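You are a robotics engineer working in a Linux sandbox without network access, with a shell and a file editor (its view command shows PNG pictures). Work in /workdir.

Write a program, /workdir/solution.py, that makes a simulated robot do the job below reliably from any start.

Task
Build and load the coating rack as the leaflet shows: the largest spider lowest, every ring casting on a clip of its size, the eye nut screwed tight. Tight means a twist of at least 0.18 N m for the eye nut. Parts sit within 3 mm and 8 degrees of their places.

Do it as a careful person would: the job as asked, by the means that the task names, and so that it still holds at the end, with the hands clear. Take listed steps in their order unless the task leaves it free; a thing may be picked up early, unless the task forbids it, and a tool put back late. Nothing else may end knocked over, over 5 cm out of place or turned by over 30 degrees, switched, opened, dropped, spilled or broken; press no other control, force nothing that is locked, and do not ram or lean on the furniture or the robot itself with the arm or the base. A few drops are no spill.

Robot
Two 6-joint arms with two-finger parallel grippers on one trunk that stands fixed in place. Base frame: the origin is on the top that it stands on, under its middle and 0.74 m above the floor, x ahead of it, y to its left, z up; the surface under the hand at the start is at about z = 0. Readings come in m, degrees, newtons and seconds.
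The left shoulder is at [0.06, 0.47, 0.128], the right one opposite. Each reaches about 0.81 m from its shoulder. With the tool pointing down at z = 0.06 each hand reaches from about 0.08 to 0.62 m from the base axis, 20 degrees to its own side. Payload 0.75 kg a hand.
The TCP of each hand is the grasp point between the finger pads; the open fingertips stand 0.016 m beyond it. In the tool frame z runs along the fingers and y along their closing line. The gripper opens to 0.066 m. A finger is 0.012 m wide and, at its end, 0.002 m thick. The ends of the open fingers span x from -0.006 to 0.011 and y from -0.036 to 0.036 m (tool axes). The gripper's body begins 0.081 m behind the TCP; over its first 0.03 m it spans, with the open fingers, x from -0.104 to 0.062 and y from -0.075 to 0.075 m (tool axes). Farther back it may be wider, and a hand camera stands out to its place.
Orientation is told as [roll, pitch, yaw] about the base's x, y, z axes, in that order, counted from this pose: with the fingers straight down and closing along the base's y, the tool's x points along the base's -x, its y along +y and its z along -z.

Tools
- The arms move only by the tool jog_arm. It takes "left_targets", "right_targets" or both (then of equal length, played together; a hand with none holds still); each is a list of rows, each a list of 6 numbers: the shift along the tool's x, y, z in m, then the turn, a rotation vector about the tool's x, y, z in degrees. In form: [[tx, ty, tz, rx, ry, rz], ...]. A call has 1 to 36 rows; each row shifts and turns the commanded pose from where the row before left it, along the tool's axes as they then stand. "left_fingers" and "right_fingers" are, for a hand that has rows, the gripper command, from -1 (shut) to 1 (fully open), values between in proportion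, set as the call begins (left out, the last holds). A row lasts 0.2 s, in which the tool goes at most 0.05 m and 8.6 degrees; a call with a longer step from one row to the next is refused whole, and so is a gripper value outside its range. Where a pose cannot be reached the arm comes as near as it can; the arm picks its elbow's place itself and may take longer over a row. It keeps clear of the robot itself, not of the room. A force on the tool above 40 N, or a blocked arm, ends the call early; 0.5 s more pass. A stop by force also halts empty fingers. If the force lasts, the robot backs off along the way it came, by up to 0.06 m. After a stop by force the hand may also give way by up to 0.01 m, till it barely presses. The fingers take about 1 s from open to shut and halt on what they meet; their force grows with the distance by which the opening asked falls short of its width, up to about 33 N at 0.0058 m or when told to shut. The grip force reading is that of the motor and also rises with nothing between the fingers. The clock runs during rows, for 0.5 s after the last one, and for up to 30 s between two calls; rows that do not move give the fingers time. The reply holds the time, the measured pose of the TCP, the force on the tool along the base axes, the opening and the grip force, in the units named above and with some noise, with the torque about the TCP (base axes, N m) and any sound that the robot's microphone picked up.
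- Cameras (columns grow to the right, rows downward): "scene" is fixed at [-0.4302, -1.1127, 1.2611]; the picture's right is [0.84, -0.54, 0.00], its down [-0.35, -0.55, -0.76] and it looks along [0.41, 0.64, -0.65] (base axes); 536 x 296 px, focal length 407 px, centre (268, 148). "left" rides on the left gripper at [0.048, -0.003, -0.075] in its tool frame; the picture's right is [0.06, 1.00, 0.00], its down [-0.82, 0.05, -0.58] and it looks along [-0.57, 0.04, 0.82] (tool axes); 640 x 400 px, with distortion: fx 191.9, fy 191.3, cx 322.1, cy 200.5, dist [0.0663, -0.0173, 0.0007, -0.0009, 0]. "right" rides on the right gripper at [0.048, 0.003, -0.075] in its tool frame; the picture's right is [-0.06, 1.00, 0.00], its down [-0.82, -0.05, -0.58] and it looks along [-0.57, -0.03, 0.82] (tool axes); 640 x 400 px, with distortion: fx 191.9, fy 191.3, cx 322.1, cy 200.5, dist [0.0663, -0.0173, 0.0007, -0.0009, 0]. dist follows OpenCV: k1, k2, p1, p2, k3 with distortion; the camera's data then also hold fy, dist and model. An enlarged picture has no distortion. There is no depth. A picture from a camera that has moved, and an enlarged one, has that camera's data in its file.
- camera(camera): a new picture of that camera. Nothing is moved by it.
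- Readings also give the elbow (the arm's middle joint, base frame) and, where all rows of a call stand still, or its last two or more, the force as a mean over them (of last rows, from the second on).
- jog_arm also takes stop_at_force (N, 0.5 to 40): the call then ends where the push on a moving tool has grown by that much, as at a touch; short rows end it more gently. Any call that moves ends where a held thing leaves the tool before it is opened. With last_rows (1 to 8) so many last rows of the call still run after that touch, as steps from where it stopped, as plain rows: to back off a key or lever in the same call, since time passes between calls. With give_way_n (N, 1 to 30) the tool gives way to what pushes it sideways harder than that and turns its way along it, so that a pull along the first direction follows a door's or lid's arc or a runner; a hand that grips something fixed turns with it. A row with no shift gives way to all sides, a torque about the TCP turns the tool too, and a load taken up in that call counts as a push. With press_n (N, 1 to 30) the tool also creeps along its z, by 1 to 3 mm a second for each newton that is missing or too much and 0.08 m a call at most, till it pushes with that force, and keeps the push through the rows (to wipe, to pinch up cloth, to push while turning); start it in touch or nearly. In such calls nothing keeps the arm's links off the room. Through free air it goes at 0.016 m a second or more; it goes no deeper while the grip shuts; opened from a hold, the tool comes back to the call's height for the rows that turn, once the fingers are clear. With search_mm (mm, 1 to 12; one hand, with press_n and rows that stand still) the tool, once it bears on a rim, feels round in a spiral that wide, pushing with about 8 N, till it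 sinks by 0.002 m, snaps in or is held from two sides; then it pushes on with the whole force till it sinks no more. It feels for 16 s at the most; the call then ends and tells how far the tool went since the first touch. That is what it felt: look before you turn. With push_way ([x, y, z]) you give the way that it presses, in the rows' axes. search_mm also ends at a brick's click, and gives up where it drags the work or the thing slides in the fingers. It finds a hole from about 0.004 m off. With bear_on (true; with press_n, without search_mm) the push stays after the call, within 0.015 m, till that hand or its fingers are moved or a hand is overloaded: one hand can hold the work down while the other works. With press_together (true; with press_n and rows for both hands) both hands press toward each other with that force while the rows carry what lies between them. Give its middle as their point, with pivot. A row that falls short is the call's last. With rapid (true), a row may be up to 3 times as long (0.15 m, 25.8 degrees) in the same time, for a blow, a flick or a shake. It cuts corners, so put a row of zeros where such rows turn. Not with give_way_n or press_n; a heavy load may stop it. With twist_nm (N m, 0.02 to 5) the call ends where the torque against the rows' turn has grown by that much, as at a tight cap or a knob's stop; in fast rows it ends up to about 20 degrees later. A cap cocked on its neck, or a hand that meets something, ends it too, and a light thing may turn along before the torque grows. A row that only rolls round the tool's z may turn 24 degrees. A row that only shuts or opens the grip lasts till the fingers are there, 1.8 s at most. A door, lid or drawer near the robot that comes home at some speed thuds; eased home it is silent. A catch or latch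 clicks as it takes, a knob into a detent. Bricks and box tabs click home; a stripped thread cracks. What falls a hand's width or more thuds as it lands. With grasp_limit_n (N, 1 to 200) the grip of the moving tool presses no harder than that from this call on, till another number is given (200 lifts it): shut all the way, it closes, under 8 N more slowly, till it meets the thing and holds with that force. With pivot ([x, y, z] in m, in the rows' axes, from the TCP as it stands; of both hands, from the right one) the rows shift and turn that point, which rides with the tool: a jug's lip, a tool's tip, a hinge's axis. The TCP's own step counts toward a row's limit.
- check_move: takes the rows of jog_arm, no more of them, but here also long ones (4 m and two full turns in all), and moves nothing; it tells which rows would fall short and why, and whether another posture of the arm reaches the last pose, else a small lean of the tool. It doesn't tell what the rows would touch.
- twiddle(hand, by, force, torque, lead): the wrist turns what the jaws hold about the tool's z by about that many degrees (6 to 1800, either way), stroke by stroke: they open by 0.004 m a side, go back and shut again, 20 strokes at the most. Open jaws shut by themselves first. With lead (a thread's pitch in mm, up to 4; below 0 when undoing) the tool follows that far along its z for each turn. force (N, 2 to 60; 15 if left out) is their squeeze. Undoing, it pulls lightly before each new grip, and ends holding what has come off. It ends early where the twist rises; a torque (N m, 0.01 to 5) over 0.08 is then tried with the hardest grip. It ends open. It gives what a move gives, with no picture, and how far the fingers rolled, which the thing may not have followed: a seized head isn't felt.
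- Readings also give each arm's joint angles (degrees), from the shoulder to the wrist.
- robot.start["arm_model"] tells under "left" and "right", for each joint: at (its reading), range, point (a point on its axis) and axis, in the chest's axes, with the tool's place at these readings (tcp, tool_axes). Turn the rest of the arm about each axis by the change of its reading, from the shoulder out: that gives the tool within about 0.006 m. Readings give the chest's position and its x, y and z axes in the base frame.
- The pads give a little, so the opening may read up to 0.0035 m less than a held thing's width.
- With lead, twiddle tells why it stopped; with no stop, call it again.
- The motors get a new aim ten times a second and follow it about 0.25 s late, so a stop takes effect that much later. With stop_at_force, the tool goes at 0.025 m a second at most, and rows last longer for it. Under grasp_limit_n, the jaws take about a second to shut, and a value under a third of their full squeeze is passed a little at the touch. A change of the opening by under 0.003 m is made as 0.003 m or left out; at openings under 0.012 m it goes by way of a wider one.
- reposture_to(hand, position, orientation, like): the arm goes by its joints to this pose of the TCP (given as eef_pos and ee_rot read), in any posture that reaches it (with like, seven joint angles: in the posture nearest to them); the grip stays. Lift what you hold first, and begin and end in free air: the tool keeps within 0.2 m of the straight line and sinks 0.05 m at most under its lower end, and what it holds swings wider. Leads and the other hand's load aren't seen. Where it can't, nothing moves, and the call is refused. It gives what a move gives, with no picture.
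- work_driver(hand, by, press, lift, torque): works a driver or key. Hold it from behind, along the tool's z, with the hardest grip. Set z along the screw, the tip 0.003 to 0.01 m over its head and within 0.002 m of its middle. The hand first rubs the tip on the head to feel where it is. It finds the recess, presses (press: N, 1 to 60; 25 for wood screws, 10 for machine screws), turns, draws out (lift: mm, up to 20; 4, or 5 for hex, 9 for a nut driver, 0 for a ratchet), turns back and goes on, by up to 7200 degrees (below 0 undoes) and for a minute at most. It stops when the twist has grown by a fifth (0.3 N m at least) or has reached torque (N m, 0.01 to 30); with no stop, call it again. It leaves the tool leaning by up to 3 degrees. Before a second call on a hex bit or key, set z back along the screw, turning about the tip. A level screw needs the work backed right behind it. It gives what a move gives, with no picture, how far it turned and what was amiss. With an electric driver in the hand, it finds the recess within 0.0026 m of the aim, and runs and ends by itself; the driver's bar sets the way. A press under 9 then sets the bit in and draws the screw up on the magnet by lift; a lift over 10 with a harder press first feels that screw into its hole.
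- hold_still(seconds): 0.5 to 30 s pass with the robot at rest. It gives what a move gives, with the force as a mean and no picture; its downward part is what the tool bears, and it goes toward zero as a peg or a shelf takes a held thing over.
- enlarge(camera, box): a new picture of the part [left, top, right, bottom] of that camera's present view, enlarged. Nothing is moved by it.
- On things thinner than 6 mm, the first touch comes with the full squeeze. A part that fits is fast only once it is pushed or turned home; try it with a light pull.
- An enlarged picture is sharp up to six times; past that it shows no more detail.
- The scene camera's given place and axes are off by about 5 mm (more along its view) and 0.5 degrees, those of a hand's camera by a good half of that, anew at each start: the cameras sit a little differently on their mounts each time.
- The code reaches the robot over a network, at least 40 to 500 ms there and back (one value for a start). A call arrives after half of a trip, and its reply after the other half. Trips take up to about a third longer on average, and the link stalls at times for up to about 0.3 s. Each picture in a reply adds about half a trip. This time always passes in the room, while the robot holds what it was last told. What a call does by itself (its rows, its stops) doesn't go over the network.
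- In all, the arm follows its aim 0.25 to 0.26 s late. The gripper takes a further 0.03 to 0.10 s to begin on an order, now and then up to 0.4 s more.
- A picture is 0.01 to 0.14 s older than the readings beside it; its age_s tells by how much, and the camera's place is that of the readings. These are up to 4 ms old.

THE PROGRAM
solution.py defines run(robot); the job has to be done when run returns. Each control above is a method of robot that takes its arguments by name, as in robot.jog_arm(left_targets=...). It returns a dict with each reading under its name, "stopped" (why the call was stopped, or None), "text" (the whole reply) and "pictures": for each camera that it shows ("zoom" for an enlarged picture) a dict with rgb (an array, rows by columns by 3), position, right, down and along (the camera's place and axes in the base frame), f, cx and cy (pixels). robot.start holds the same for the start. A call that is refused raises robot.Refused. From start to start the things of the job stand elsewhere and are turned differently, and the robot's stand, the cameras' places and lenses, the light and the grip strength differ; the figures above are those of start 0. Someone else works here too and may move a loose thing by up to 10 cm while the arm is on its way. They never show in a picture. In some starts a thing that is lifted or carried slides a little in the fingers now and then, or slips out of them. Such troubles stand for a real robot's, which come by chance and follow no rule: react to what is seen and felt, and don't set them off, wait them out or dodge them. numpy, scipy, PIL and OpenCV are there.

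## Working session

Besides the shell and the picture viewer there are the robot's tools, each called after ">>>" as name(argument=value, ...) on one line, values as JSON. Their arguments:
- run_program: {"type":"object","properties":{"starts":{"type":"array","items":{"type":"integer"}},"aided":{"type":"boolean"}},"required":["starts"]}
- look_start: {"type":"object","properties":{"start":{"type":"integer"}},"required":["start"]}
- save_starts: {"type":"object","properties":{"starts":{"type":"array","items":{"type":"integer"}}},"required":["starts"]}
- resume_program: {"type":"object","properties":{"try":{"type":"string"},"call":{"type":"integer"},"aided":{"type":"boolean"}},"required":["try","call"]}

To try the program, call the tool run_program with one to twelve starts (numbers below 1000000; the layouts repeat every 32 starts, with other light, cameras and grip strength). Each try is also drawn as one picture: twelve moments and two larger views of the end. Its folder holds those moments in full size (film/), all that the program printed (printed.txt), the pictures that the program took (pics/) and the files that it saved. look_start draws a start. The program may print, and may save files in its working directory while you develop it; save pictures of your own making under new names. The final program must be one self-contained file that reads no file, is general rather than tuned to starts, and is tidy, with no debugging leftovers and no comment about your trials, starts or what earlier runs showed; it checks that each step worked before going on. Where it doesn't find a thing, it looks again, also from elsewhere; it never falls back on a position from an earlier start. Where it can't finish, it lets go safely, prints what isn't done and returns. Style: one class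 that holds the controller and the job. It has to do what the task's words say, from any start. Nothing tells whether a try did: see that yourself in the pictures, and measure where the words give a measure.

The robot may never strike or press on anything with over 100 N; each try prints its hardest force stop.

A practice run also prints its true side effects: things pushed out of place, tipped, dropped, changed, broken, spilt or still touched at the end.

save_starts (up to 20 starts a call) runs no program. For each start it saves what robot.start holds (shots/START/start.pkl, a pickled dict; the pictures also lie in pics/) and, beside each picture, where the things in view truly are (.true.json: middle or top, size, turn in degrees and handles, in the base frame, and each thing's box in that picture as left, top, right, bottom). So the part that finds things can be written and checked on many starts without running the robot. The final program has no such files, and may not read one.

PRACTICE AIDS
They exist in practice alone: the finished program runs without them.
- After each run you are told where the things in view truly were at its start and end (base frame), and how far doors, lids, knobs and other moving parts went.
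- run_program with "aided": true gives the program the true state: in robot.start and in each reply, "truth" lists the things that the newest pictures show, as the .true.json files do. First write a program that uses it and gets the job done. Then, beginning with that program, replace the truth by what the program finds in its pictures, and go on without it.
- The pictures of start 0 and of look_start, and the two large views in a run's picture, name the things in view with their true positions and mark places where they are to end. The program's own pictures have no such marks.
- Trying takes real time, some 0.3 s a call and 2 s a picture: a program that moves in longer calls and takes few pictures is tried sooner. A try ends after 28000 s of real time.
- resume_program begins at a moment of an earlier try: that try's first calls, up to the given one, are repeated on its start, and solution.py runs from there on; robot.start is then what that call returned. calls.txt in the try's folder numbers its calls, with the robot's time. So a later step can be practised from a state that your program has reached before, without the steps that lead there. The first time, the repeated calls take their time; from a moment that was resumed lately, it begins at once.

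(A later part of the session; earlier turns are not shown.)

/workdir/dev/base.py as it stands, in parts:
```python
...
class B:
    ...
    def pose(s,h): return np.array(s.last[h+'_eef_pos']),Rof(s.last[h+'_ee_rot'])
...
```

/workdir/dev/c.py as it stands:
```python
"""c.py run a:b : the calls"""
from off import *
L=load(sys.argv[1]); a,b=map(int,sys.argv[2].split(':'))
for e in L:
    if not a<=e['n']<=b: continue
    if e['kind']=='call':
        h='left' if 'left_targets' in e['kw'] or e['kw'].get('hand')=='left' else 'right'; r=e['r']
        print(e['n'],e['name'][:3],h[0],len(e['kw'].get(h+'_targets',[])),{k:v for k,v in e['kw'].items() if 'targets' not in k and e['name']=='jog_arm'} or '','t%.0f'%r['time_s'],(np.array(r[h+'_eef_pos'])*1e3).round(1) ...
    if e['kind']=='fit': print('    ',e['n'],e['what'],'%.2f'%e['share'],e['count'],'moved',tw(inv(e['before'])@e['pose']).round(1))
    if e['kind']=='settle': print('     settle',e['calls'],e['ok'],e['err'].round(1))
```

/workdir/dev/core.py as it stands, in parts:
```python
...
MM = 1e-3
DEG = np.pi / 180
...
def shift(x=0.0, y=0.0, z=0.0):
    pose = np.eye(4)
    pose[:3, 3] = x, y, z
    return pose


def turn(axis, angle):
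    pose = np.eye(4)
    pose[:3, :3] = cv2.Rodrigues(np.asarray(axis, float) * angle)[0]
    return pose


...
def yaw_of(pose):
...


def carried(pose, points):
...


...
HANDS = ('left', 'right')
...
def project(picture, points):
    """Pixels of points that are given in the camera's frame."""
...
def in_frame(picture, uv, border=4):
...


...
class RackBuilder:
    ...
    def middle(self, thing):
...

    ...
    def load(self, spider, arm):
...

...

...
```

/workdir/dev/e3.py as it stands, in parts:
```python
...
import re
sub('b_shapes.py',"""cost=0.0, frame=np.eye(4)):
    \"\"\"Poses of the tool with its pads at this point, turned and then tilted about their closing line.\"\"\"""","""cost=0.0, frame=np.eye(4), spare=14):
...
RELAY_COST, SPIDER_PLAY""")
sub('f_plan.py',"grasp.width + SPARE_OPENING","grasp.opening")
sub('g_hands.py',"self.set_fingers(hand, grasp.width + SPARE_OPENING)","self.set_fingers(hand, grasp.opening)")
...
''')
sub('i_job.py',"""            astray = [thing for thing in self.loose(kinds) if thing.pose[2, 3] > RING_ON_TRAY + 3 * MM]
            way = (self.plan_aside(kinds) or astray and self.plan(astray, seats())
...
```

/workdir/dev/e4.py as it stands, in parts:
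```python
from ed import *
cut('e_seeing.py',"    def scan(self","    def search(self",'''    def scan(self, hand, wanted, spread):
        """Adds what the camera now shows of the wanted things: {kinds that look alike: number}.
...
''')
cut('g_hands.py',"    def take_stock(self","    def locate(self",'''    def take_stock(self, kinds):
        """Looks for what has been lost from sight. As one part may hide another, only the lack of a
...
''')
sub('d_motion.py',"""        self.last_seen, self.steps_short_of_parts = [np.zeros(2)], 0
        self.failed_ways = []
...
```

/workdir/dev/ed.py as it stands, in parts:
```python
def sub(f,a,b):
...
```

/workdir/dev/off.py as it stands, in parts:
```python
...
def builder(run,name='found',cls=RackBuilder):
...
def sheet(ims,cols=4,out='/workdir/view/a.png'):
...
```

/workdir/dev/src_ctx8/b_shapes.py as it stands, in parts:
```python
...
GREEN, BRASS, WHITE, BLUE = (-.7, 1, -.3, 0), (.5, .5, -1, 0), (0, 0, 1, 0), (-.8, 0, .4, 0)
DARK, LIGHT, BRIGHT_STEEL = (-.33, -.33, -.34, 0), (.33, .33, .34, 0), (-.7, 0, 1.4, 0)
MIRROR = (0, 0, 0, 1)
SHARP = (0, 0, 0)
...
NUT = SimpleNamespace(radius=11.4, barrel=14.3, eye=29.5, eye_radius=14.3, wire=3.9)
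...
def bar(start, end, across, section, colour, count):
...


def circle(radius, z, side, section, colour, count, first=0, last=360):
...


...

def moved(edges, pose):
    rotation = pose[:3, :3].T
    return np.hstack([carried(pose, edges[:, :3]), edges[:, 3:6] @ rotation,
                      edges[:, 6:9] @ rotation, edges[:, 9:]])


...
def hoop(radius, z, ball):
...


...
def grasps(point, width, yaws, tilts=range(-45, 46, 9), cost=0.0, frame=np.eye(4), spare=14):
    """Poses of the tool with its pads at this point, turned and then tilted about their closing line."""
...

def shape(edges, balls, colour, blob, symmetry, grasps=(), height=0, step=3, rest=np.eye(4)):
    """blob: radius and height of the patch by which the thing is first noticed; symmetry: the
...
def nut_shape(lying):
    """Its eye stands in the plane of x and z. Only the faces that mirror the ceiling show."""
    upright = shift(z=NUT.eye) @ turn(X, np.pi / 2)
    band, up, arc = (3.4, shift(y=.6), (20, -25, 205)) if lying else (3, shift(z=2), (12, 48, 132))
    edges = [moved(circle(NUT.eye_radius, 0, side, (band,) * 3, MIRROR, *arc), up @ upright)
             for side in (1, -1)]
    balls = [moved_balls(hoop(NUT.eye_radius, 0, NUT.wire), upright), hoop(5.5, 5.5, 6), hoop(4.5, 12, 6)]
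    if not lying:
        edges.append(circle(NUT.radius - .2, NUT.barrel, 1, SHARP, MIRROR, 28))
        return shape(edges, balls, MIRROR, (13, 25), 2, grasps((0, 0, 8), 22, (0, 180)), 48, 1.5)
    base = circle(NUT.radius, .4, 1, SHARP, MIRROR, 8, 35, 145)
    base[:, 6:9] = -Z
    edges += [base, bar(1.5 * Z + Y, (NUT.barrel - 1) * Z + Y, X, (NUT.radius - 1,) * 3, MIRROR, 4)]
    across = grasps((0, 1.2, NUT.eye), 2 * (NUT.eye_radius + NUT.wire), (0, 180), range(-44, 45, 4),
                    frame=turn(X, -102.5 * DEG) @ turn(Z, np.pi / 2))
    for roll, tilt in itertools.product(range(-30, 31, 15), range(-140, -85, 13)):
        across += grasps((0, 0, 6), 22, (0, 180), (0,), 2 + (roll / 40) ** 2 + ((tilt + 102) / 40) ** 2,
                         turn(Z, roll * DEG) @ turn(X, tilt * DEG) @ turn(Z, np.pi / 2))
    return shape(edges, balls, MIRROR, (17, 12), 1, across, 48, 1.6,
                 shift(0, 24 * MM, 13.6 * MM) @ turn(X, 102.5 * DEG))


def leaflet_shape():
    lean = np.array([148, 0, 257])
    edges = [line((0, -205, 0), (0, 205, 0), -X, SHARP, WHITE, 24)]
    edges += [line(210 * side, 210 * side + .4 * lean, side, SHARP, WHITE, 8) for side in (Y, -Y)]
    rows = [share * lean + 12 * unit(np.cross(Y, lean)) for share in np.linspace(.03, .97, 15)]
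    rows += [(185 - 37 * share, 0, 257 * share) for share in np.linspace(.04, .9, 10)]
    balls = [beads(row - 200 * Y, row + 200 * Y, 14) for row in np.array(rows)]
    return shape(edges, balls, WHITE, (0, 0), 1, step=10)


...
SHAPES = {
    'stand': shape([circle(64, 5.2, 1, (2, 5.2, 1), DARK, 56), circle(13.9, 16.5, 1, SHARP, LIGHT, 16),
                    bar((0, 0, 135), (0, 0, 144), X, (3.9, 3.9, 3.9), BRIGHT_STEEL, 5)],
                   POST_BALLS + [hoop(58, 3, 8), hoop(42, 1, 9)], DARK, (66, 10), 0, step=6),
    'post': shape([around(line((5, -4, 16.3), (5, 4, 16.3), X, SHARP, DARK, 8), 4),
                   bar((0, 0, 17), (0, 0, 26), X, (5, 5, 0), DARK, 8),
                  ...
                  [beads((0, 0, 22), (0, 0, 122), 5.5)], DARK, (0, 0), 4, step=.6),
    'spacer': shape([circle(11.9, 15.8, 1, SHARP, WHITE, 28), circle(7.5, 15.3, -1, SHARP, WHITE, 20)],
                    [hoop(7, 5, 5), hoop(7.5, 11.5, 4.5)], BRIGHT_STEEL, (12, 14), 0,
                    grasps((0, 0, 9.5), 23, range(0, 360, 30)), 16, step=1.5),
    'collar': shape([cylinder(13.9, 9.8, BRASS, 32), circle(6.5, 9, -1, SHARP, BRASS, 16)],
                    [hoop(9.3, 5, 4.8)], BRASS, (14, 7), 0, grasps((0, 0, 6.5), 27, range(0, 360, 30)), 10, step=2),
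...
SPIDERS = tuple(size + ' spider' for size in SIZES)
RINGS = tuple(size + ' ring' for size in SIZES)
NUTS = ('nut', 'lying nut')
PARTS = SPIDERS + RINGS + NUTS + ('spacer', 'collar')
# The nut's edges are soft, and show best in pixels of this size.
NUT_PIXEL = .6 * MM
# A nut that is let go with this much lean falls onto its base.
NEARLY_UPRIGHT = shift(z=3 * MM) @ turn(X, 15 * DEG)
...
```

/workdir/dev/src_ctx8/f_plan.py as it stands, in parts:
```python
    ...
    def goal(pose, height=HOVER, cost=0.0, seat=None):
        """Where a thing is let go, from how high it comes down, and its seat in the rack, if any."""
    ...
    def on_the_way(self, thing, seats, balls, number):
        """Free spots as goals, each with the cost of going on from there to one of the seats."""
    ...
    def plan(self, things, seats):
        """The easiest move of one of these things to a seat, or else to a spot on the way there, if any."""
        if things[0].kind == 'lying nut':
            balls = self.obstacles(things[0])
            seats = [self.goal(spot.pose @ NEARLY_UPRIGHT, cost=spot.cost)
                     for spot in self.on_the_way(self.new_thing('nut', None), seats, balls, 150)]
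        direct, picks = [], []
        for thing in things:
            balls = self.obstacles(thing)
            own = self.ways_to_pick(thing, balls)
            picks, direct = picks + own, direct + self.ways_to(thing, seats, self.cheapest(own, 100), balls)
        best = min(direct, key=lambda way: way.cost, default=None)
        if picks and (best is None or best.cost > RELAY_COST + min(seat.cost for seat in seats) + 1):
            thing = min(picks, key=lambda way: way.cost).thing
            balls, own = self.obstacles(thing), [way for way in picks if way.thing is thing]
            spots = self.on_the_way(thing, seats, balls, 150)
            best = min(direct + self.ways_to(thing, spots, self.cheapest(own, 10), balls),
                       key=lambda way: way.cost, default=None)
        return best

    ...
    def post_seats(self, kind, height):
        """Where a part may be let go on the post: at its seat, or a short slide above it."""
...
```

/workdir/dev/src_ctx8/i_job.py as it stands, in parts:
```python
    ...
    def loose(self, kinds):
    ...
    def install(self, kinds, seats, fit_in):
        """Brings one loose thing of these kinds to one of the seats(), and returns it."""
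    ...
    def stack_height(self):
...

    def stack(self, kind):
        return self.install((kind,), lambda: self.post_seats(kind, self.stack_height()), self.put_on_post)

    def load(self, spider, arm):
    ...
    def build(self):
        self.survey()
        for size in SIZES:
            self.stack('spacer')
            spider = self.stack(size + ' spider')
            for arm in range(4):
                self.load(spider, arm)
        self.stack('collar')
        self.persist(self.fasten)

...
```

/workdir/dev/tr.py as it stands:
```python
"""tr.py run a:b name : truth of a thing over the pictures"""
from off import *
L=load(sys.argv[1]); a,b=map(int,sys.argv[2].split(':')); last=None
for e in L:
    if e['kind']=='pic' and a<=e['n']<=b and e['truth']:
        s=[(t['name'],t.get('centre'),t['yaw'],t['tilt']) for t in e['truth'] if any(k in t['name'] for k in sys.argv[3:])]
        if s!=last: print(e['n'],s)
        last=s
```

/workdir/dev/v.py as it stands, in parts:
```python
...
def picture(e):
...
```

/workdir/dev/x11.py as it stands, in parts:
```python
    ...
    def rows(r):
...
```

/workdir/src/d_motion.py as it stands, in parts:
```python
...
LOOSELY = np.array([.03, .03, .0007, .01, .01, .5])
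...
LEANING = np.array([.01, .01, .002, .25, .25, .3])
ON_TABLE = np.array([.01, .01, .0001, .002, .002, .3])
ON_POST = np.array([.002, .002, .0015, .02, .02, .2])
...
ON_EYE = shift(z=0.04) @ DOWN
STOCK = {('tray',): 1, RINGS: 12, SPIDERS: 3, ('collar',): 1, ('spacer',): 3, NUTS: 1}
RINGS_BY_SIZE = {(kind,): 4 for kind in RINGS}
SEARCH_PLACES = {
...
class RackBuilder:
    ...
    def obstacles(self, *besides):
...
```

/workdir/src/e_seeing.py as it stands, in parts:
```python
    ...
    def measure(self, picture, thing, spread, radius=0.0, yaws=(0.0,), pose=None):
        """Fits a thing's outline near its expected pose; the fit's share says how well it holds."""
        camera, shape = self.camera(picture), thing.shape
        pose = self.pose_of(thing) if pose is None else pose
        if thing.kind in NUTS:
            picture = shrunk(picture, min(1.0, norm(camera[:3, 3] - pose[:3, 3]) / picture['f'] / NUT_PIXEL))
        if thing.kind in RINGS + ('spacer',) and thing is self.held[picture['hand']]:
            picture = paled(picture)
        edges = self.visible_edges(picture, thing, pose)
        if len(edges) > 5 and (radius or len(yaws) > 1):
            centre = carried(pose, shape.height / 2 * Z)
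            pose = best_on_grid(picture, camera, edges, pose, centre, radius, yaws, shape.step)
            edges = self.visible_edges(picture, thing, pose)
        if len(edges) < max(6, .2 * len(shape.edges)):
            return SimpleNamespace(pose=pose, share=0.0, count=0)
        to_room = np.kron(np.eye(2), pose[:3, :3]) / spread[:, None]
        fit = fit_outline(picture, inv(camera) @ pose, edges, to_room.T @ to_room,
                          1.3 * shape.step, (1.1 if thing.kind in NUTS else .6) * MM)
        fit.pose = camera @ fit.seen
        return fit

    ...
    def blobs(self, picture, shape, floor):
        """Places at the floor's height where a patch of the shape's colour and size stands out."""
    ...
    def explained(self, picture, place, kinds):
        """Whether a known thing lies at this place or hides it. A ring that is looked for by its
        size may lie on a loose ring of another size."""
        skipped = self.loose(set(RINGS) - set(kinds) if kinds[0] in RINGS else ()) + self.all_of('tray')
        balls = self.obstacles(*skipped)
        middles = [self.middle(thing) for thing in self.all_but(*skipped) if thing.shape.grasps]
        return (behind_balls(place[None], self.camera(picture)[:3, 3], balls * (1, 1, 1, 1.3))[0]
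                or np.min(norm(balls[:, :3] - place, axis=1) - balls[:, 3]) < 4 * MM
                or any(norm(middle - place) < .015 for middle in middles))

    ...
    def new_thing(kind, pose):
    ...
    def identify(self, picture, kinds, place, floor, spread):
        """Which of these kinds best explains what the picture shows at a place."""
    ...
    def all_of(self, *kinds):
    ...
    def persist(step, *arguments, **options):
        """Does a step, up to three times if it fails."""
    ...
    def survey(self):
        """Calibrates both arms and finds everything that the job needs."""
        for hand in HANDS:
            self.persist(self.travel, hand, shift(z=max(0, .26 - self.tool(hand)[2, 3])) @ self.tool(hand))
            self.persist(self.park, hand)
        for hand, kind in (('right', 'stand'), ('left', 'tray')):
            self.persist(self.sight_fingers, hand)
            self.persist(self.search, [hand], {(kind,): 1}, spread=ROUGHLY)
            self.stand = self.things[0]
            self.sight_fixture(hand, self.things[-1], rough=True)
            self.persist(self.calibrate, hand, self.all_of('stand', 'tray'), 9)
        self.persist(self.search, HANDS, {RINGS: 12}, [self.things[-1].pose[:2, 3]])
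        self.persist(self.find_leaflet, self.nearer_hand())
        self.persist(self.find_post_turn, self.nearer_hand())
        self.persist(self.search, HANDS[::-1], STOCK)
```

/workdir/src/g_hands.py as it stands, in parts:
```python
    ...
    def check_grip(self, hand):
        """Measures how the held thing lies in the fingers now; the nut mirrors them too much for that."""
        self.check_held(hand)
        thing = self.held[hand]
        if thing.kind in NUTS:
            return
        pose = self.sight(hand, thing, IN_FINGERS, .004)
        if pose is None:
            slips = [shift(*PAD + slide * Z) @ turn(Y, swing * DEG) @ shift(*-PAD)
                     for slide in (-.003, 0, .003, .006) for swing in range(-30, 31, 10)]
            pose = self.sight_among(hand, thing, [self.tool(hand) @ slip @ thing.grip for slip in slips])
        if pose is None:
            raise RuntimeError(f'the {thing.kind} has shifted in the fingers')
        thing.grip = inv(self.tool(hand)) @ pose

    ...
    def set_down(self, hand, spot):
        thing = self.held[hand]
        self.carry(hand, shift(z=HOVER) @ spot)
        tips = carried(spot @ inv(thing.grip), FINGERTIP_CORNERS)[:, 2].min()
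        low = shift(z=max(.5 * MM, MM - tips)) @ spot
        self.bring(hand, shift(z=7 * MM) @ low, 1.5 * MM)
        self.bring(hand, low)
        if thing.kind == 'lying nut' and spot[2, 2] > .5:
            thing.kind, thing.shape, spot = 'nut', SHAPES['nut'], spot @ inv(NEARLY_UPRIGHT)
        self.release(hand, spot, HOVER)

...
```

View /workdir/view/a.png

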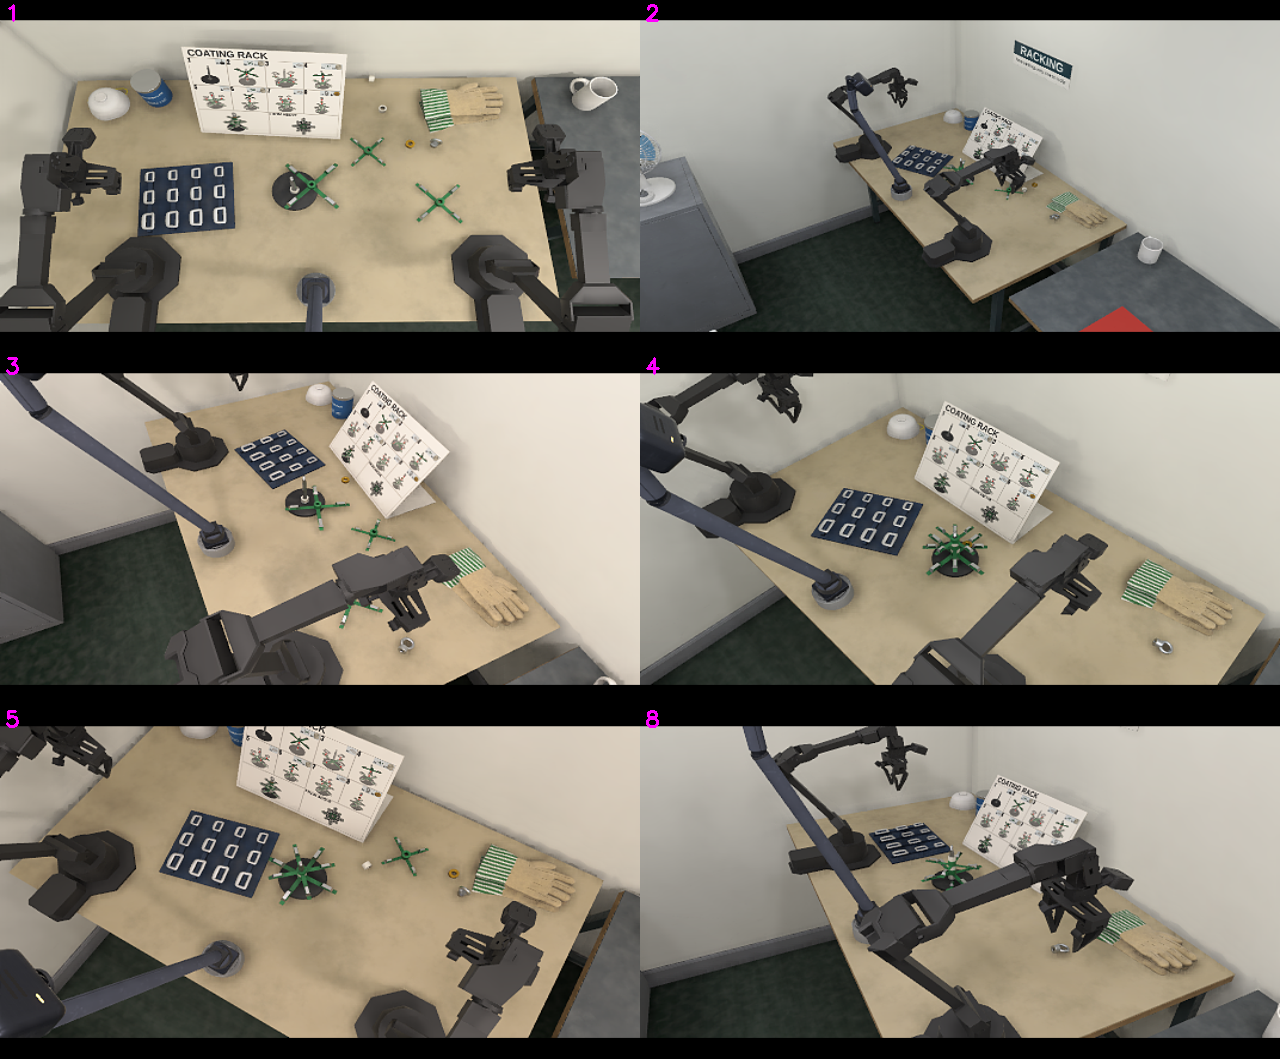

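```bash
cd /workdir/dev; python3 - <<'P'
from off import *
ims=[]
for s,c in ((2,(.51,-.29,.01)),(3,(.41,-.35,.01)),(5,(.435,-.168,.01)),(1,(.72,-.18,.01))):
    L=load(f'044_start{s}'); k=0; rows=[]
    for e in L:
        if e['kind']=='pic' and any(t['tilt']==90 and t['name']=='spacer' for t in e['truth'] or []):
            t=[t for t in e['truth'] if t['tilt']==90 and t['name']=='spacer'][0]
            p=picture(e); seen=carried(inv(e['cam']),np.array(t['centre'])); uv=project(p,seen)
            if in_frame(p,uv,10) and seen[2]>0: rows.append((p['f']/norm(seen),e['n'],uv,p))
    rows.sort(key=lambda r:-r[0]); print(s,[(r[1],round(r[0])) for r in rows[:12]])
    for r in rows[:6]:
        h=.03*r[0]; M=np.array([[100/h,0,100-r[2][0]*100/h],[0,100/h,100-r[2][1]*100/h]])
        im=cv2.warpAffine(r[3]['rgb'][:,:,::-1].copy(),M,(200,200),flags=cv2.INTER_CUBIC); cv2.putText(im,f'{s}:{r[1]}',(4,14),0,.5,(255,0,255),1); ims.append(im)
sheet(ims,6)
P
python3 c.py 044_start4 125:175 | grep -v rep | cut -c1-170 | awk '{k=$1; c[k]++; if (c[k]<=2) print}' | head -50; python3 tr.py 044_start4 120:175 spacer
```

```text
2 [(229, 447), (221, 447), (444, 446), (313, 444), (448, 444), (407, 444), (225, 442), (372, 441), (376, 441), (411, 441), (309, 441), (446, 408)]
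3 [(119, 484), (210, 483), (123, 483), (255, 482), (299, 481), (257, 465), (212, 465), (301, 462), (125, 456), (308, 444), (131, 439), (218, 436)]
5 [(292, 1439), (302, 1227), (304, 796), (243, 472), (376, 445), (412, 445), (370, 444), (331, 443), (368, 443), (339, 442), (404, 439), (333, 436)]
1 [(270, 346), (178, 346), (309, 345), (350, 345), (174, 339), (304, 338), (265, 337), (345, 332), (272, 315), (180, 314), (172, 314), (311, 312)]
125 jog r 2 {'right_fingers': 0.1212121212121211} t261 [ 429.5 -547.6  168.9] [-2.8, 33.9, -122.1] F [0.2, 0.0, -0.2] T [0.03, -0.05, -0.03] w 0.037 0.0 
126 jog r 7  t263 [ 429.3 -548.3  202.5] [-2.8, 33.7, -122.1] F [-0.5, -0.1, -1.9] T [-0.02, -0.07, -0.07] w 0.037 0.0 
127 jog r 34  t270 [ 386.7 -558.5  325.5] [-0.7, -0.9, -3.3] F [-0.1, -0.7, -1.4] T [-0.02, -0.08, -0.02] w 0.037 0.0 
128 jog r 2 {'right_fingers': 1.0} t271 [ 385.9 -558.3  327.2] [-0.7, -0.8, -2.9] F [-0.8, -0.1, -0.8] T [-0.01, -0.03, -0.02] w 0.066 0.1 
     129 spacer 0.71 34 moved [-1.  -2.3 -0.  -0.   0.  -0. ]
     130 spacer 1.00 48 moved [-0.8 -0.6 -0.1 -0.   0.1  0. ]
131 jog r 2 {'right_fingers': 0.1212121212121211} t289 [ 385.9 -558.1  328.3] [-0.7, -1.0, -2.8] F [0.6, 0.3, 0.0] T [0.0, -0.01, 0.0] w 0.037 0.1 
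132 jog r 18  t293 [ 497.7 -536.    51.9] [-4.2, 35.2, -63.7] F [-1.6, 0.5, 1.2] T [0.01, 0.0, -0.04] w 0.037 0.0 
     133 spacer 1.00 48 moved [ 3.1  0.5 -1.4 -0.  -0.   0.1]
134 jog r 6  t295 [ 501.3 -536.1   29.9] [-3.8, 35.4, -63.5] F [0.5, -0.7, 0.9] T [0.01, 0.07, 0.05] w 0.037 0.0 
     settle 0 True [-0.6  0.2 -1.4 -0.1 -0.   0. ]
     135 spacer 1.00 48 moved [-0.4  0.2 -2.1 -0.  -0.   0.4]
136 jog r 6  t297 [ 501.6 -536.1   24.1] [-2.6, 35.4, -61.6] F [-2.3, -1.0, 12.8] T [0.01, -0.24, 0.0] w 0.0366 0.0 
     settle 0 False [ 3.8  0.6 -8.5 -0.4 -0.1 -1.1]
137 jog r 8  t299 [ 501.6 -536.3   53.9] [-2.8, 35.3, -61.6] F [1.1, 0.0, -1.9] T [-0.05, -0.03, -0.01] w 0.037 0.1 
138 jog r 2 {'right_fingers': 0.1212121212121211} t316 [ 503.2 -536.9   58.9] [-2.2, 34.9, -61.2] F [0.8, -0.5, -1.5] T [-0.02, -0.01, 0.0] w 0.037 0.0 
139 jog r 36  t324 [ 440.9 -492.9  117.6] [-9.6, 28.7, 85.3] F [3.1, 0.3, 0.9] T [-0.02, 0.03, -0.02] w 0.037 0.0 
140 jog r 13  t327 [ 435.1 -479.5   56.4] [-2.3, 36.7, 116.4] F [-0.4, 0.0, 0.3] T [0.0, 0.07, -0.04] w 0.037 0.1 
     141 spacer 0.17 8 moved [-3.8 -3.8  0.1 -0.  -0.  -0. ]
     142 spacer 1.00 48 moved [  4.2 -21.   -1.1  -0.    0.    0. ]
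143 jog r 6  t329 [ 434.2 -479.2   85.8] [-1.9, 36.4, 116.6] F [0.0, -0.1, -2.3] T [0.06, -0.03, 0.06] w 0.037 0.1 
144 jog r 2 {'right_fingers': 0.1212121212121211} t353 [ 436.1 -478.6   89.7] [-2.6, 36.5, 116.0] F [0.1, 0.2, 0.4] T [0.0, -0.01, 0.02] w 0.037 0.1 
145 jog r 19  t358 [ 446.3 -501.5   56.4] [-2.9, 36.9, 56.6] F [0.0, -0.2, 0.9] T [-0.06, 0.06, 0.03] w 0.037 0.0 
     146 spacer 1.00 48 moved [ 2.6  1.5 -1.   0.   0.  -0. ]
147 jog r 7  t360 [ 449.7 -500.5   32.9] [-2.7, 36.8, 56.6] F [0.1, -0.3, 1.0] T [-0.02, 0.08, -0.03] w 0.037 0.0 
     148 spacer 1.00 48 moved [-0.3 -0.1 -0.5  0.   0.  -0.1]
149 jog r 6  t362 [ 450.5 -500.8   24.2] [-2.9, 36.8, 56.7] F [0.5, -0.5, 6.9] T [0.08, 0.18, -0.06] w 0.0372 1.2 
152 jog r 8  t365 [ 449.8 -500.7   54.5] [-2.7, 36.7, 57.1] F [-0.4, -0.3, -1.5] T [-0.02, -0.08, 0.01] w 0.037 0.0 
153 jog r 2 {'right_fingers': 0.1212121212121211} t387 [ 451.8 -500.1   58.7] [-3.4, 36.3, 56.7] F [1.0, 0.2, 0.1] T [0.01, -0.01, -0.02] w 0.037 0.0 
154 jog r 36  t395 [ 495.8 -536.    50.8] [-2.5, 25.7, -92.2] F [0.9, -0.6, 1.2] T [0.03, 0.07, 0.02] w 0.037 0.1 
155 jog r 4  t396 [ 495.6 -535.8   50.1] [-2.5, 25.7, -92.2] F [0.7, -0.5, 1.3] T [0.01, 0.05, 0.07] w 0.037 0.1 
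     156 spacer 1.00 48 moved [ 0.6 -0.5  1.7  0.   0.  -0. ]
157 jog r 6  t398 [ 496.1 -536.    29.5] [-2.5, 25.7, -92.2] F [0.5, -0.3, 1.2] T [0.04, 0.11, 0.06] w 0.037 0.1 
     159 spacer 1.00 48 moved [ 0.   0.2 -0.2  0.  -0.   0. ]
160 jog r 6  t401 [ 497.2 -534.9   25.7] [-1.5, 26.2, -91.4] F [-8.9, -0.4, 16.0] T [-0.17, -0.48, -0.08] w 0.0358 0.1 
161 jog r 7  t403 [ 497.1 -534.6   56.2] [-1.5, 26.2, -91.6] F [-0.1, -0.3, -2.7] T [0.01, -0.08, -0.03] w 0.037 0.0 
162 jog r 2 {'right_fingers': 0.1212121212121211} t425 [ 499.2 -536.6   61.9] [-0.9, 25.7, -91.3] F [-0.4, -0.1, -1.6] T [0.0, -0.06, -0.02] w 0.037 0.1 
163 jog r 28  t431 [ 506.2 -526.9   52.6] [-3.6, 36.5, -3.8] F [1.2, 0.1, 0.6] T [-0.01, 0.11, -0.01] w 0.037 0.1 
     164 spacer 1.00 48 moved [-0.2  0.5  0.4  0.   0.  -0. ]
165 jog r 6  t433 [ 507.  -527.4   30. ] [-3.6, 36.5, -3.6] F [0.0, -0.5, 1.5] T [-0.01, 0.04, 0.01] w 0.037 0.0 
     166 spacer 1.00 48 moved [-0.5 -0.4 -2.   0.  -0.   0.2]
167 jog r 6  t435 [ 506.8 -527.5   21.3] [-4.5, 36.4, -4.1] F [1.2, 0.9, 8.2] T [-0.18, -0.14, -0.01] w 0.037 0.0 
169 jog r 8  t438 [ 507.4 -526.6   52.8] [-4.3, 35.9, -4.2] F [0.0, -0.7, -1.6] T [-0.02, -0.08, 0.0] w 0.037 0.0 
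170 jog r 2 {'right_fingers': 0.1212121212121211} t459 [ 509.4 -527.    58.6] [-4.4, 35.1, -4.3] F [0.8, -0.7, -0.7] T [-0.03, 0.01, 0.0] w 0.037 0.0 
171 jog r 14  t462 [ 503.  -532.5   50.9] [-3.3, 26.9, -32.8] F [0.6, -0.5, 0.3] T [0.0, 0.12, 0.03] w 0.037 0.0 
     172 spacer 1.00 48 moved [ 0.6  0.2  1.9 -0.   0.  -0. ]
173 jog r 6  t464 [ 503.5 -531.6   29.6] [-3.2, 27.1, -32.5] F [0.7, 1.0, 0.6] T [-0.01, 0.1, 0.02] w 0.037 0.1 
     174 spacer 1.00 48 moved [-0.2 -0.2 -1.5  0.   0.  -0. ]
175 jog r 6  t466 [ 503.6 -531.8   15.9] [-3.1, 27.1, -32.4] F [0.0, 0.2, 4.2] T [-0.01, -0.01, -0.01] w 0.037 0.0 
120 [('spacer', [0.437, -0.488, 0.008], -90.0, 0), ('spacer', [0.438, -0.539, 0.042], -78.0, 0), ('spacer', [0.496, -0.527, 0.008], 12.0, 0)]
129 [('spacer', [0.437, -0.477, 0.008], -98.0, 0), ('spacer', [0.441, -0.509, 0.008], -64.0, 0), ('spacer', [0.496, -0.527, 0.008], 12.0, 0)]
156 [('spacer', [0.437, -0.476, 0.008], -96.0, 0), ('spacer', [0.441, -0.509, 0.008], -64.0, 0), ('spacer', [0.496, -0.527, 0.008], 12.0, 0)]
```

View /workdir/view/a.png

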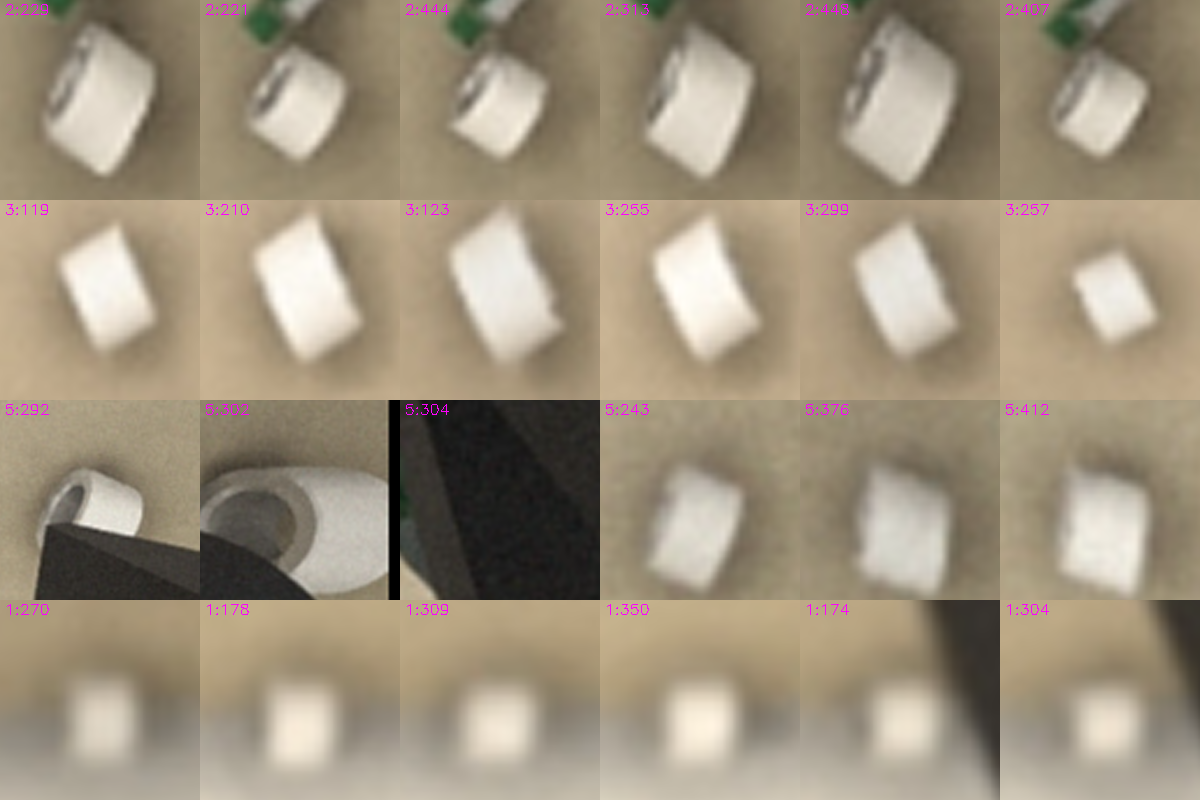

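```bash
cd /workdir/dev; python3 mv.py 3 .66 044_start4:129,135,148,159,166 041_start34:649; python3 - <<'P'
from off import *
b=builder('044_start4','0')[0]
print([(t.kind,(b.middle(t)*1e3).round().tolist()) for t in b.things if 'ring' not in t.kind])
b=builder('041_start34','19')[0]
print([(t.kind,(b.middle(t)*1e3).round().tolist()) for t in b.things if not t.fitted])
P
```

```text
[('stand', [314.0, -139.0, 0.0]), ('tray', [241.0, 159.0, 0.0]), ('leaflet', [469.0, -8.0, 0.0]), ('large spider', [289.0, -374.0, 9.0]), ('medium spider', [275.0, -544.0, 9.0]), ('small spider', [477.0, -354.0, 9.0]), ('spacer', [442.0, -539.0, 8.0]), ('spacer', [440.0, -489.0, 8.0]), ('spacer', [475.0, -611.0, 8.0]), ('lying nut', [461.0, -700.0, 9.0]), ('collar', [491.0, -482.0, 5.0])]
[('stand', [314.0, -41.0, 0.0]), ('tray', [232.0, 219.0, 0.0]), ('leaflet', [484.0, -31.0, 0.0]), ('lying nut', [489.0, -535.0, 9.0])]
```

View /workdir/view/a.png

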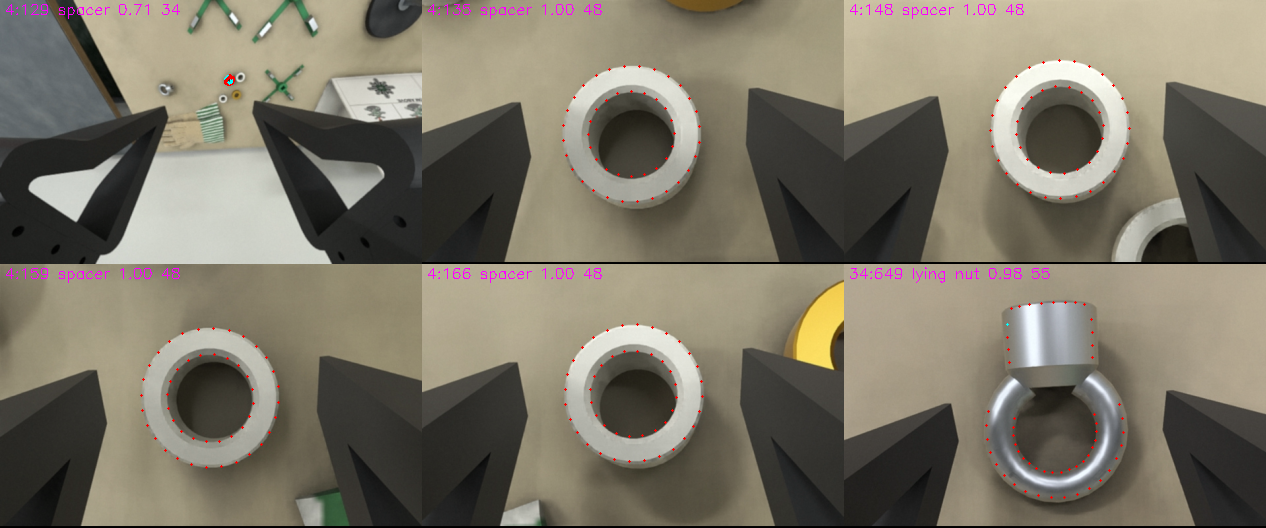

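```bash
cd /workdir/dev; python3 - <<'P'
from ed import *
sub('b_shapes.py','''def leaflet_shape():''','''def spacer_shape(lying):
    balls, blob = [hoop(7, 5, 5), hoop(7.5, 11.5, 4.5)], (12, 14)
    if not lying:
        edges = [circle(11.9, 15.8, 1, SHARP, WHITE, 28), circle(7.5, 15.3, -1, SHARP, WHITE, 20)]
        return shape(edges, balls, BRIGHT_STEEL, blob, 0, grasps((0, 0, 9.5), 23, range(0, 360, 30)), 16, 1.5)
    edges = [bar(2 * Z, 14 * Z, X, (11.9,) * 3, WHITE, 7), end_face(11.7, .3, -Z, WHITE, 12, 20, 160),
             end_face(11.7, 15.7, Z, WHITE, 12, 20, 160)]
    across = grasps((0, 0, 8), 23, (0, 180), range(-48, 49, 4), frame=turn(X, -np.pi / 2) @ turn(Z, np.pi / 2))
    return shape(edges, balls, BRIGHT_STEEL, blob, 2, across, 16, 1.5, shift(0, 8 * MM, 11.9 * MM) @ turn(X, np.pi / 2))


def leaflet_shape():''')
sub('b_shapes.py','''def moved(edges, pose):''','''def end_face(radius, z, outward, colour, count, first, last):
    """The upper rim at one end of a cylinder that lies on its side."""
    rim = circle(radius, z, 1, SHARP, colour, count, first, last)
    rim[:, 6:9] = outward
    return rim


def moved(edges, pose):''')
sub('b_shapes.py','''    base = circle(NUT.radius, .4, 1, SHARP, MIRROR, 8, 35, 145)
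    base[:, 6:9] = -Z
    edges += [base, bar(1.5 * Z + Y, (NUT.barrel - 1) * Z + Y, X, (NUT.radius - 1,) * 3, MIRROR, 4)]
''','''    edges += [end_face(NUT.radius, .4, -Z, MIRROR, 8, 35, 145),
              bar(1.5 * Z + Y, (NUT.barrel - 1) * Z + Y, X, (NUT.radius - 1,) * 3, MIRROR, 4)]
''')
sub('b_shapes.py','''    'spacer': shape([circle(11.9, 15.8, 1, SHARP, WHITE, 28), circle(7.5, 15.3, -1, SHARP, WHITE, 20)],
                    [hoop(7, 5, 5), hoop(7.5, 11.5, 4.5)], BRIGHT_STEEL, (12, 14), 0,
                    grasps((0, 0, 9.5), 23, range(0, 360, 30)), 16, step=1.5),
''','''    'spacer': spacer_shape(False), 'lying spacer': spacer_shape(True),
''')
sub('b_shapes.py','''NUTS = ('nut', 'lying nut')
PARTS = SPIDERS + RINGS + NUTS + ('spacer', 'collar')
''','''NUTS, SPACERS = ('nut', 'lying nut'), ('spacer', 'lying spacer')
PARTS = SPIDERS + RINGS + NUTS + SPACERS + ('collar',)
STOOD_UP = {'lying nut': 'nut', 'lying spacer': 'spacer'}
''')
sub('b_shapes.py','# A nut that is let go with this much lean falls onto its base.','# A nut or spacer that is let go with this much lean falls onto its base.')
sub('d_motion.py','''STOCK = {('tray',): 1, RINGS: 12, SPIDERS: 3, ('collar',): 1, ('spacer',): 3, NUTS: 1}
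''','''# What is to be found at the start, and later on, when a spacer may have fallen on its side.
LAID_OUT = {SPIDERS: 3, ('collar',): 1, ('spacer',): 3, NUTS: 1}
STOCK = {('tray',): 1, RINGS: 12, SPIDERS: 3, ('collar',): 1, NUTS: 1, SPACERS: 3}
''')
sub('d_motion.py','''ON_TABLE = np''','''ON_BASE = np.array([.01, .01, .006, .1, .1, .3])
ON_TABLE = np''')
sub('e_seeing.py','self.persist(self.search, HANDS[::-1], STOCK)','self.persist(self.search, HANDS[::-1], LAID_OUT)')
sub('f_plan.py','''        if things[0].kind == 'lying nut':
            balls = self.obstacles(things[0])
            seats = [self.goal(spot.pose @ NEARLY_UPRIGHT, cost=spot.cost)
                     for spot in self.on_the_way(self.new_thing('nut', None), seats, balls, 150)]
''','''        things = [thing for thing in things if thing.kind not in STOOD_UP] or things[:1]
        if things[0].kind in STOOD_UP:
            upright, balls = self.new_thing(STOOD_UP[things[0].kind], None), self.obstacles(things[0])
            seats = [self.goal(spot.pose @ NEARLY_UPRIGHT, cost=spot.cost)
                     for spot in self.on_the_way(upright, seats, balls, 150)]
''')
sub('g_hands.py','''        if thing.kind in NUTS:
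            return
''','''        if thing.kind in NUTS + ('lying spacer',):
            return
''')
sub('g_hands.py','''        if thing.kind == 'lying nut' and spot[2, 2] > .5:
            thing.kind, thing.shape, spot = 'nut', SHAPES['nut'], spot @ inv(NEARLY_UPRIGHT)
''','''        if thing.kind in STOOD_UP and spot[2, 2] > .5:
            thing.kind, spot = STOOD_UP[thing.kind], spot @ inv(NEARLY_UPRIGHT)
            thing.shape = SHAPES[thing.kind]
''')
sub('g_hands.py','"""Measures how the held thing lies in the fingers now; the nut mirrors them too much for that."""','"""Measures how the held thing lies in the fingers now, unless they hide it or it mirrors them."""')
sub('i_job.py','''    def stack(self, kind):
        return self.install((kind,), lambda: self.post_seats(kind, self.stack_height()), self.put_on_post)
''','''    def stack(self, *kinds):
        return self.install(kinds, lambda: self.post_seats(kinds[0], self.stack_height()), self.put_on_post)
''')
sub('i_job.py',"self.stack('spacer')","self.stack(*SPACERS)")
# spiders on the stand's base
sub('e_seeing.py','''        size may lie on a loose ring of another size."""
        skipped = self.loose(set(RINGS) - set(kinds) if kinds[0] in RINGS else ()) + self.all_of('tray')
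''','''        size may lie on a loose ring of another size, and a spider on the stand's base."""
        under = set(RINGS) - set(kinds) if kinds[0] in RINGS else ('stand',) if kinds == SPIDERS else ()
        skipped = self.loose(under) + self.all_of('tray')
''')
P
cd ..; dev/build.sh; cd dev; cat > t1.py <<'P'
from off import *
import time
ims=[]
for s,ns in ((2,(221,225,229,313)),(3,(119,123,125,131)),(5,(243,331,339,376))):
    b,P,L=builder(f'044_start{s}',None)
    b.things=[t for t in b.things if t.kind!='spacer' or t.fitted]
    for n in ns:
        p=picture(P[n]); t=[t for t in P[n]['truth'] if t['tilt']==90 and t['name']=='spacer'][0]
        pl=b.blobs(p,SHAPES['lying spacer'],0); d=norm(pl[:,:2]-t['centre'][:2],axis=1)
        un=[i for i in range(len(pl)) if not b.explained(p,pl[i],SPACERS)]
        out=[]
        for i in un[:6]:
            sh,th=b.identify(p,SPACERS,pl[i],0,LOOSELY); out.append((round(d[i]*1e3),th.kind[0],round(sh,2),round(yaw_of(th.pose)/DEG)))
        print(s,n,t['yaw'],out)
for s,ns in ((1,range(237,300)),(3,range(198,260)),(8,range(419,470))):
    b,P,L=builder(f'044_start{s}',None); kind='small spider' if s==8 else 'large spider'
    b.things=[t for t in b.things if t.kind!=kind]
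    for n in [n for n in ns if n in P and 'dist' in P[n]['pic']][:6]:
        p=picture(P[n]); t=[t for t in P[n]['truth'] if t['name']==kind]
        if not t: continue
        t=t[0]; pl=b.blobs(p,SHAPES['medium spider'],0)
        if not len(pl): continue
        d=norm(pl[:,:2]-t['centre'][:2],axis=1)
        un=[i for i in range(len(pl)) if not b.explained(p,pl[i],SPIDERS)]; out=[]
        for i in un[:6]:
            if d[i]>.03: continue
            sh,th=b.identify(p,SPIDERS,pl[i],0,LOOSELY); s2,t2=b.identify(p,(kind,),b.middle(th),.011,ON_BASE)
            out.append((un.index(i),round(d[i]*1e3),th.kind[0],round(sh,2),round(s2,2),(b.middle(t2)*1e3).round().tolist(),round(np.arccos(t2.pose[2,2])/DEG)))
        print(s,n,t['centre'],t['tilt'],round(d.min()*1e3),out)
P
python3 t1.py | sed 's/np.float64//g'
```

```text
2 221 144.0 [(2, 'l', (0.89), -37), (163, 's', (1.0), 0), (167, 'l', (0.55), -90), (213, 's', (0.28), 0), (163, 'l', (0.58), -86), (211, 'l', (0.66), 10)]
2 225 144.0 [(2, 'l', (0.97), -37), (163, 's', (1.0), 0), (163, 'l', (0.55), -85), (212, 's', (0.32), 0), (165, 'l', (0.5), -89), (212, 'l', (0.71), 8)]
2 229 144.0 [(0, 'l', (0.89), -37), (163, 's', (1.0), 0), (161, 'l', (0.5), -81), (166, 'l', (0.5), -79), (210, 'l', (0.32), -84), (211, 'l', (0.71), 12)]
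2 313 144.0 [(2, 'l', (0.87), -41), (161, 'l', (0.55), -81), (208, 'l', (0.32), -84), (167, 'l', (0.41), -78), (212, 'l', (0.66), 10), (228, 'l', (0.5), 10)]
3 119 25.0 [(4, 'l', (1.0), 24), (90, 's', (0.79), 0), (55, 's', (0.77), 0), (140, 'l', (0.41), -82), (162, 'l', (0.63), -72), (116, 'l', (0.66), -76)]
3 123 25.0 [(2, 'l', (0.87), 27), (90, 's', (0.92), 0), (55, 's', (0.94), 0), (140, 'l', (0.28), -82), (162, 'l', (0.63), -74), (118, 'l', (0.68), -78)]
3 125 25.0 [(4, 'l', (0.97), 24), (56, 's', (0.71), 0), (164, 's', (0.38), 0), (140, 'l', (0.41), -83), (112, 'l', (0.66), -75), (184, 'l', (0.5), 5)]
3 131 25.0 [(5, 'l', (0.82), 27), (57, 's', (0.52), 0), (91, 's', (0.63), 0), (139, 'l', (0.28), -83), (179, 'l', (0.63), 5), (240, 'l', (0.5), 14)]
5 243 -136.0 [(346, 'l', (0.13), -100), (200, 's', (0.81), 0), (7, 'l', (0.82), -31), (349, 'l', (0.25), -80), (295, 's', (0.24), 0), (262, 'l', (0.72), -47)]
5 331 -136.0 [(7, 'l', (0.76), -28), (293, 'l', (0.28), 45), (294, 'l', (0.41), 94), (265, 'l', (0.25), 5), (306, 's', (0.1), 0), (299, 'l', (0.41), -75)]
5 339 -136.0 [(7, 'l', (0.68), -15), (298, 'l', (0.45), 87), (319, 'l', (0.39), -101), (344, 'l', (0.25), -86), (339, 'l', (0.36), -74), (265, 'l', (0.15), 8)]
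5 376 -136.0 [(7, 'l', (0.71), -26), (298, 'l', (0.41), 87), (319, 's', (0.28), 0), (344, 'l', (0.18), -87), (341, 'l', (0.41), -74), (355, 'l', (0.28), 1)]
1 242 [0.324, 0.011, 0.022] 1 14 [(0, 14, 'l', (0.81), (0.97), [332.0, 13.0, 21.0], 1)]
1 244 [0.324, 0.011, 0.022] 1 15 [(0, 15, 'l', (0.79), (0.97), [333.0, 13.0, 21.0], 1)]
1 247 [0.324, 0.011, 0.022] 1 26 [(0, 26, 'm', (0.11), (0.83), [333.0, 13.0, 21.0], 1)]
1 250 [0.324, 0.011, 0.022] 1 26 [(0, 26, 'l', (0.67), (0.96), [335.0, 11.0, 21.0], 0)]
1 253 [0.324, 0.011, 0.022] 1 14 [(0, 14, 'l', (0.81), (0.98), [332.0, 13.0, 21.0], 1)]
1 255 [0.324, 0.011, 0.022] 1 15 [(2, 15, 'l', (0.76), (0.98), [332.0, 13.0, 22.0], 1), (3, 29, 's', (0.05), (0.99), [332.0, 13.0, 22.0], 1), (4, 26, 'm', (0.04), (0.05), [318.0, 5.0, 21.0], 1)]
3 203 [0.336, 0.018, 0.022] 1 6 [(0, 6, 'l', (0.81), (0.98), [333.0, 21.0, 21.0], 1)]
3 207 [0.336, 0.018, 0.022] 1 10 [(0, 10, 'l', (0.79), (0.97), [332.0, 21.0, 21.0], 1)]
3 210 [0.336, 0.018, 0.022] 1 36 []
3 212 [0.336, 0.018, 0.022] 1 17 [(1, 17, 'l', (0.43), (0.65), [331.0, 24.0, 20.0], 1)]
3 214 [0.336, 0.018, 0.022] 1 192 []
3 216 [0.336, 0.018, 0.022] 1 6 [(0, 6, 'l', (0.61), (0.91), [332.0, 19.0, 21.0], 1)]
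8 424 [0.264, 0.077, 0.018] 7 2 [(0, 2, 's', (0.77), (0.89), [265.0, 80.0, 18.0], 7)]
8 427 [0.264, 0.077, 0.018] 7 8 []
8 429 [0.264, 0.077, 0.018] 7 2 [(0, 2, 's', (0.64), (0.9), [265.0, 80.0, 20.0], 7)]
8 432 [0.264, 0.077, 0.018] 7 73 []
8 434 [0.264, 0.077, 0.018] 7 5 [(0, 5, 's', (0.71), (0.9), [266.0, 80.0, 18.0], 7)]
8 437 [0.264, 0.077, 0.018] 7 55 []
```

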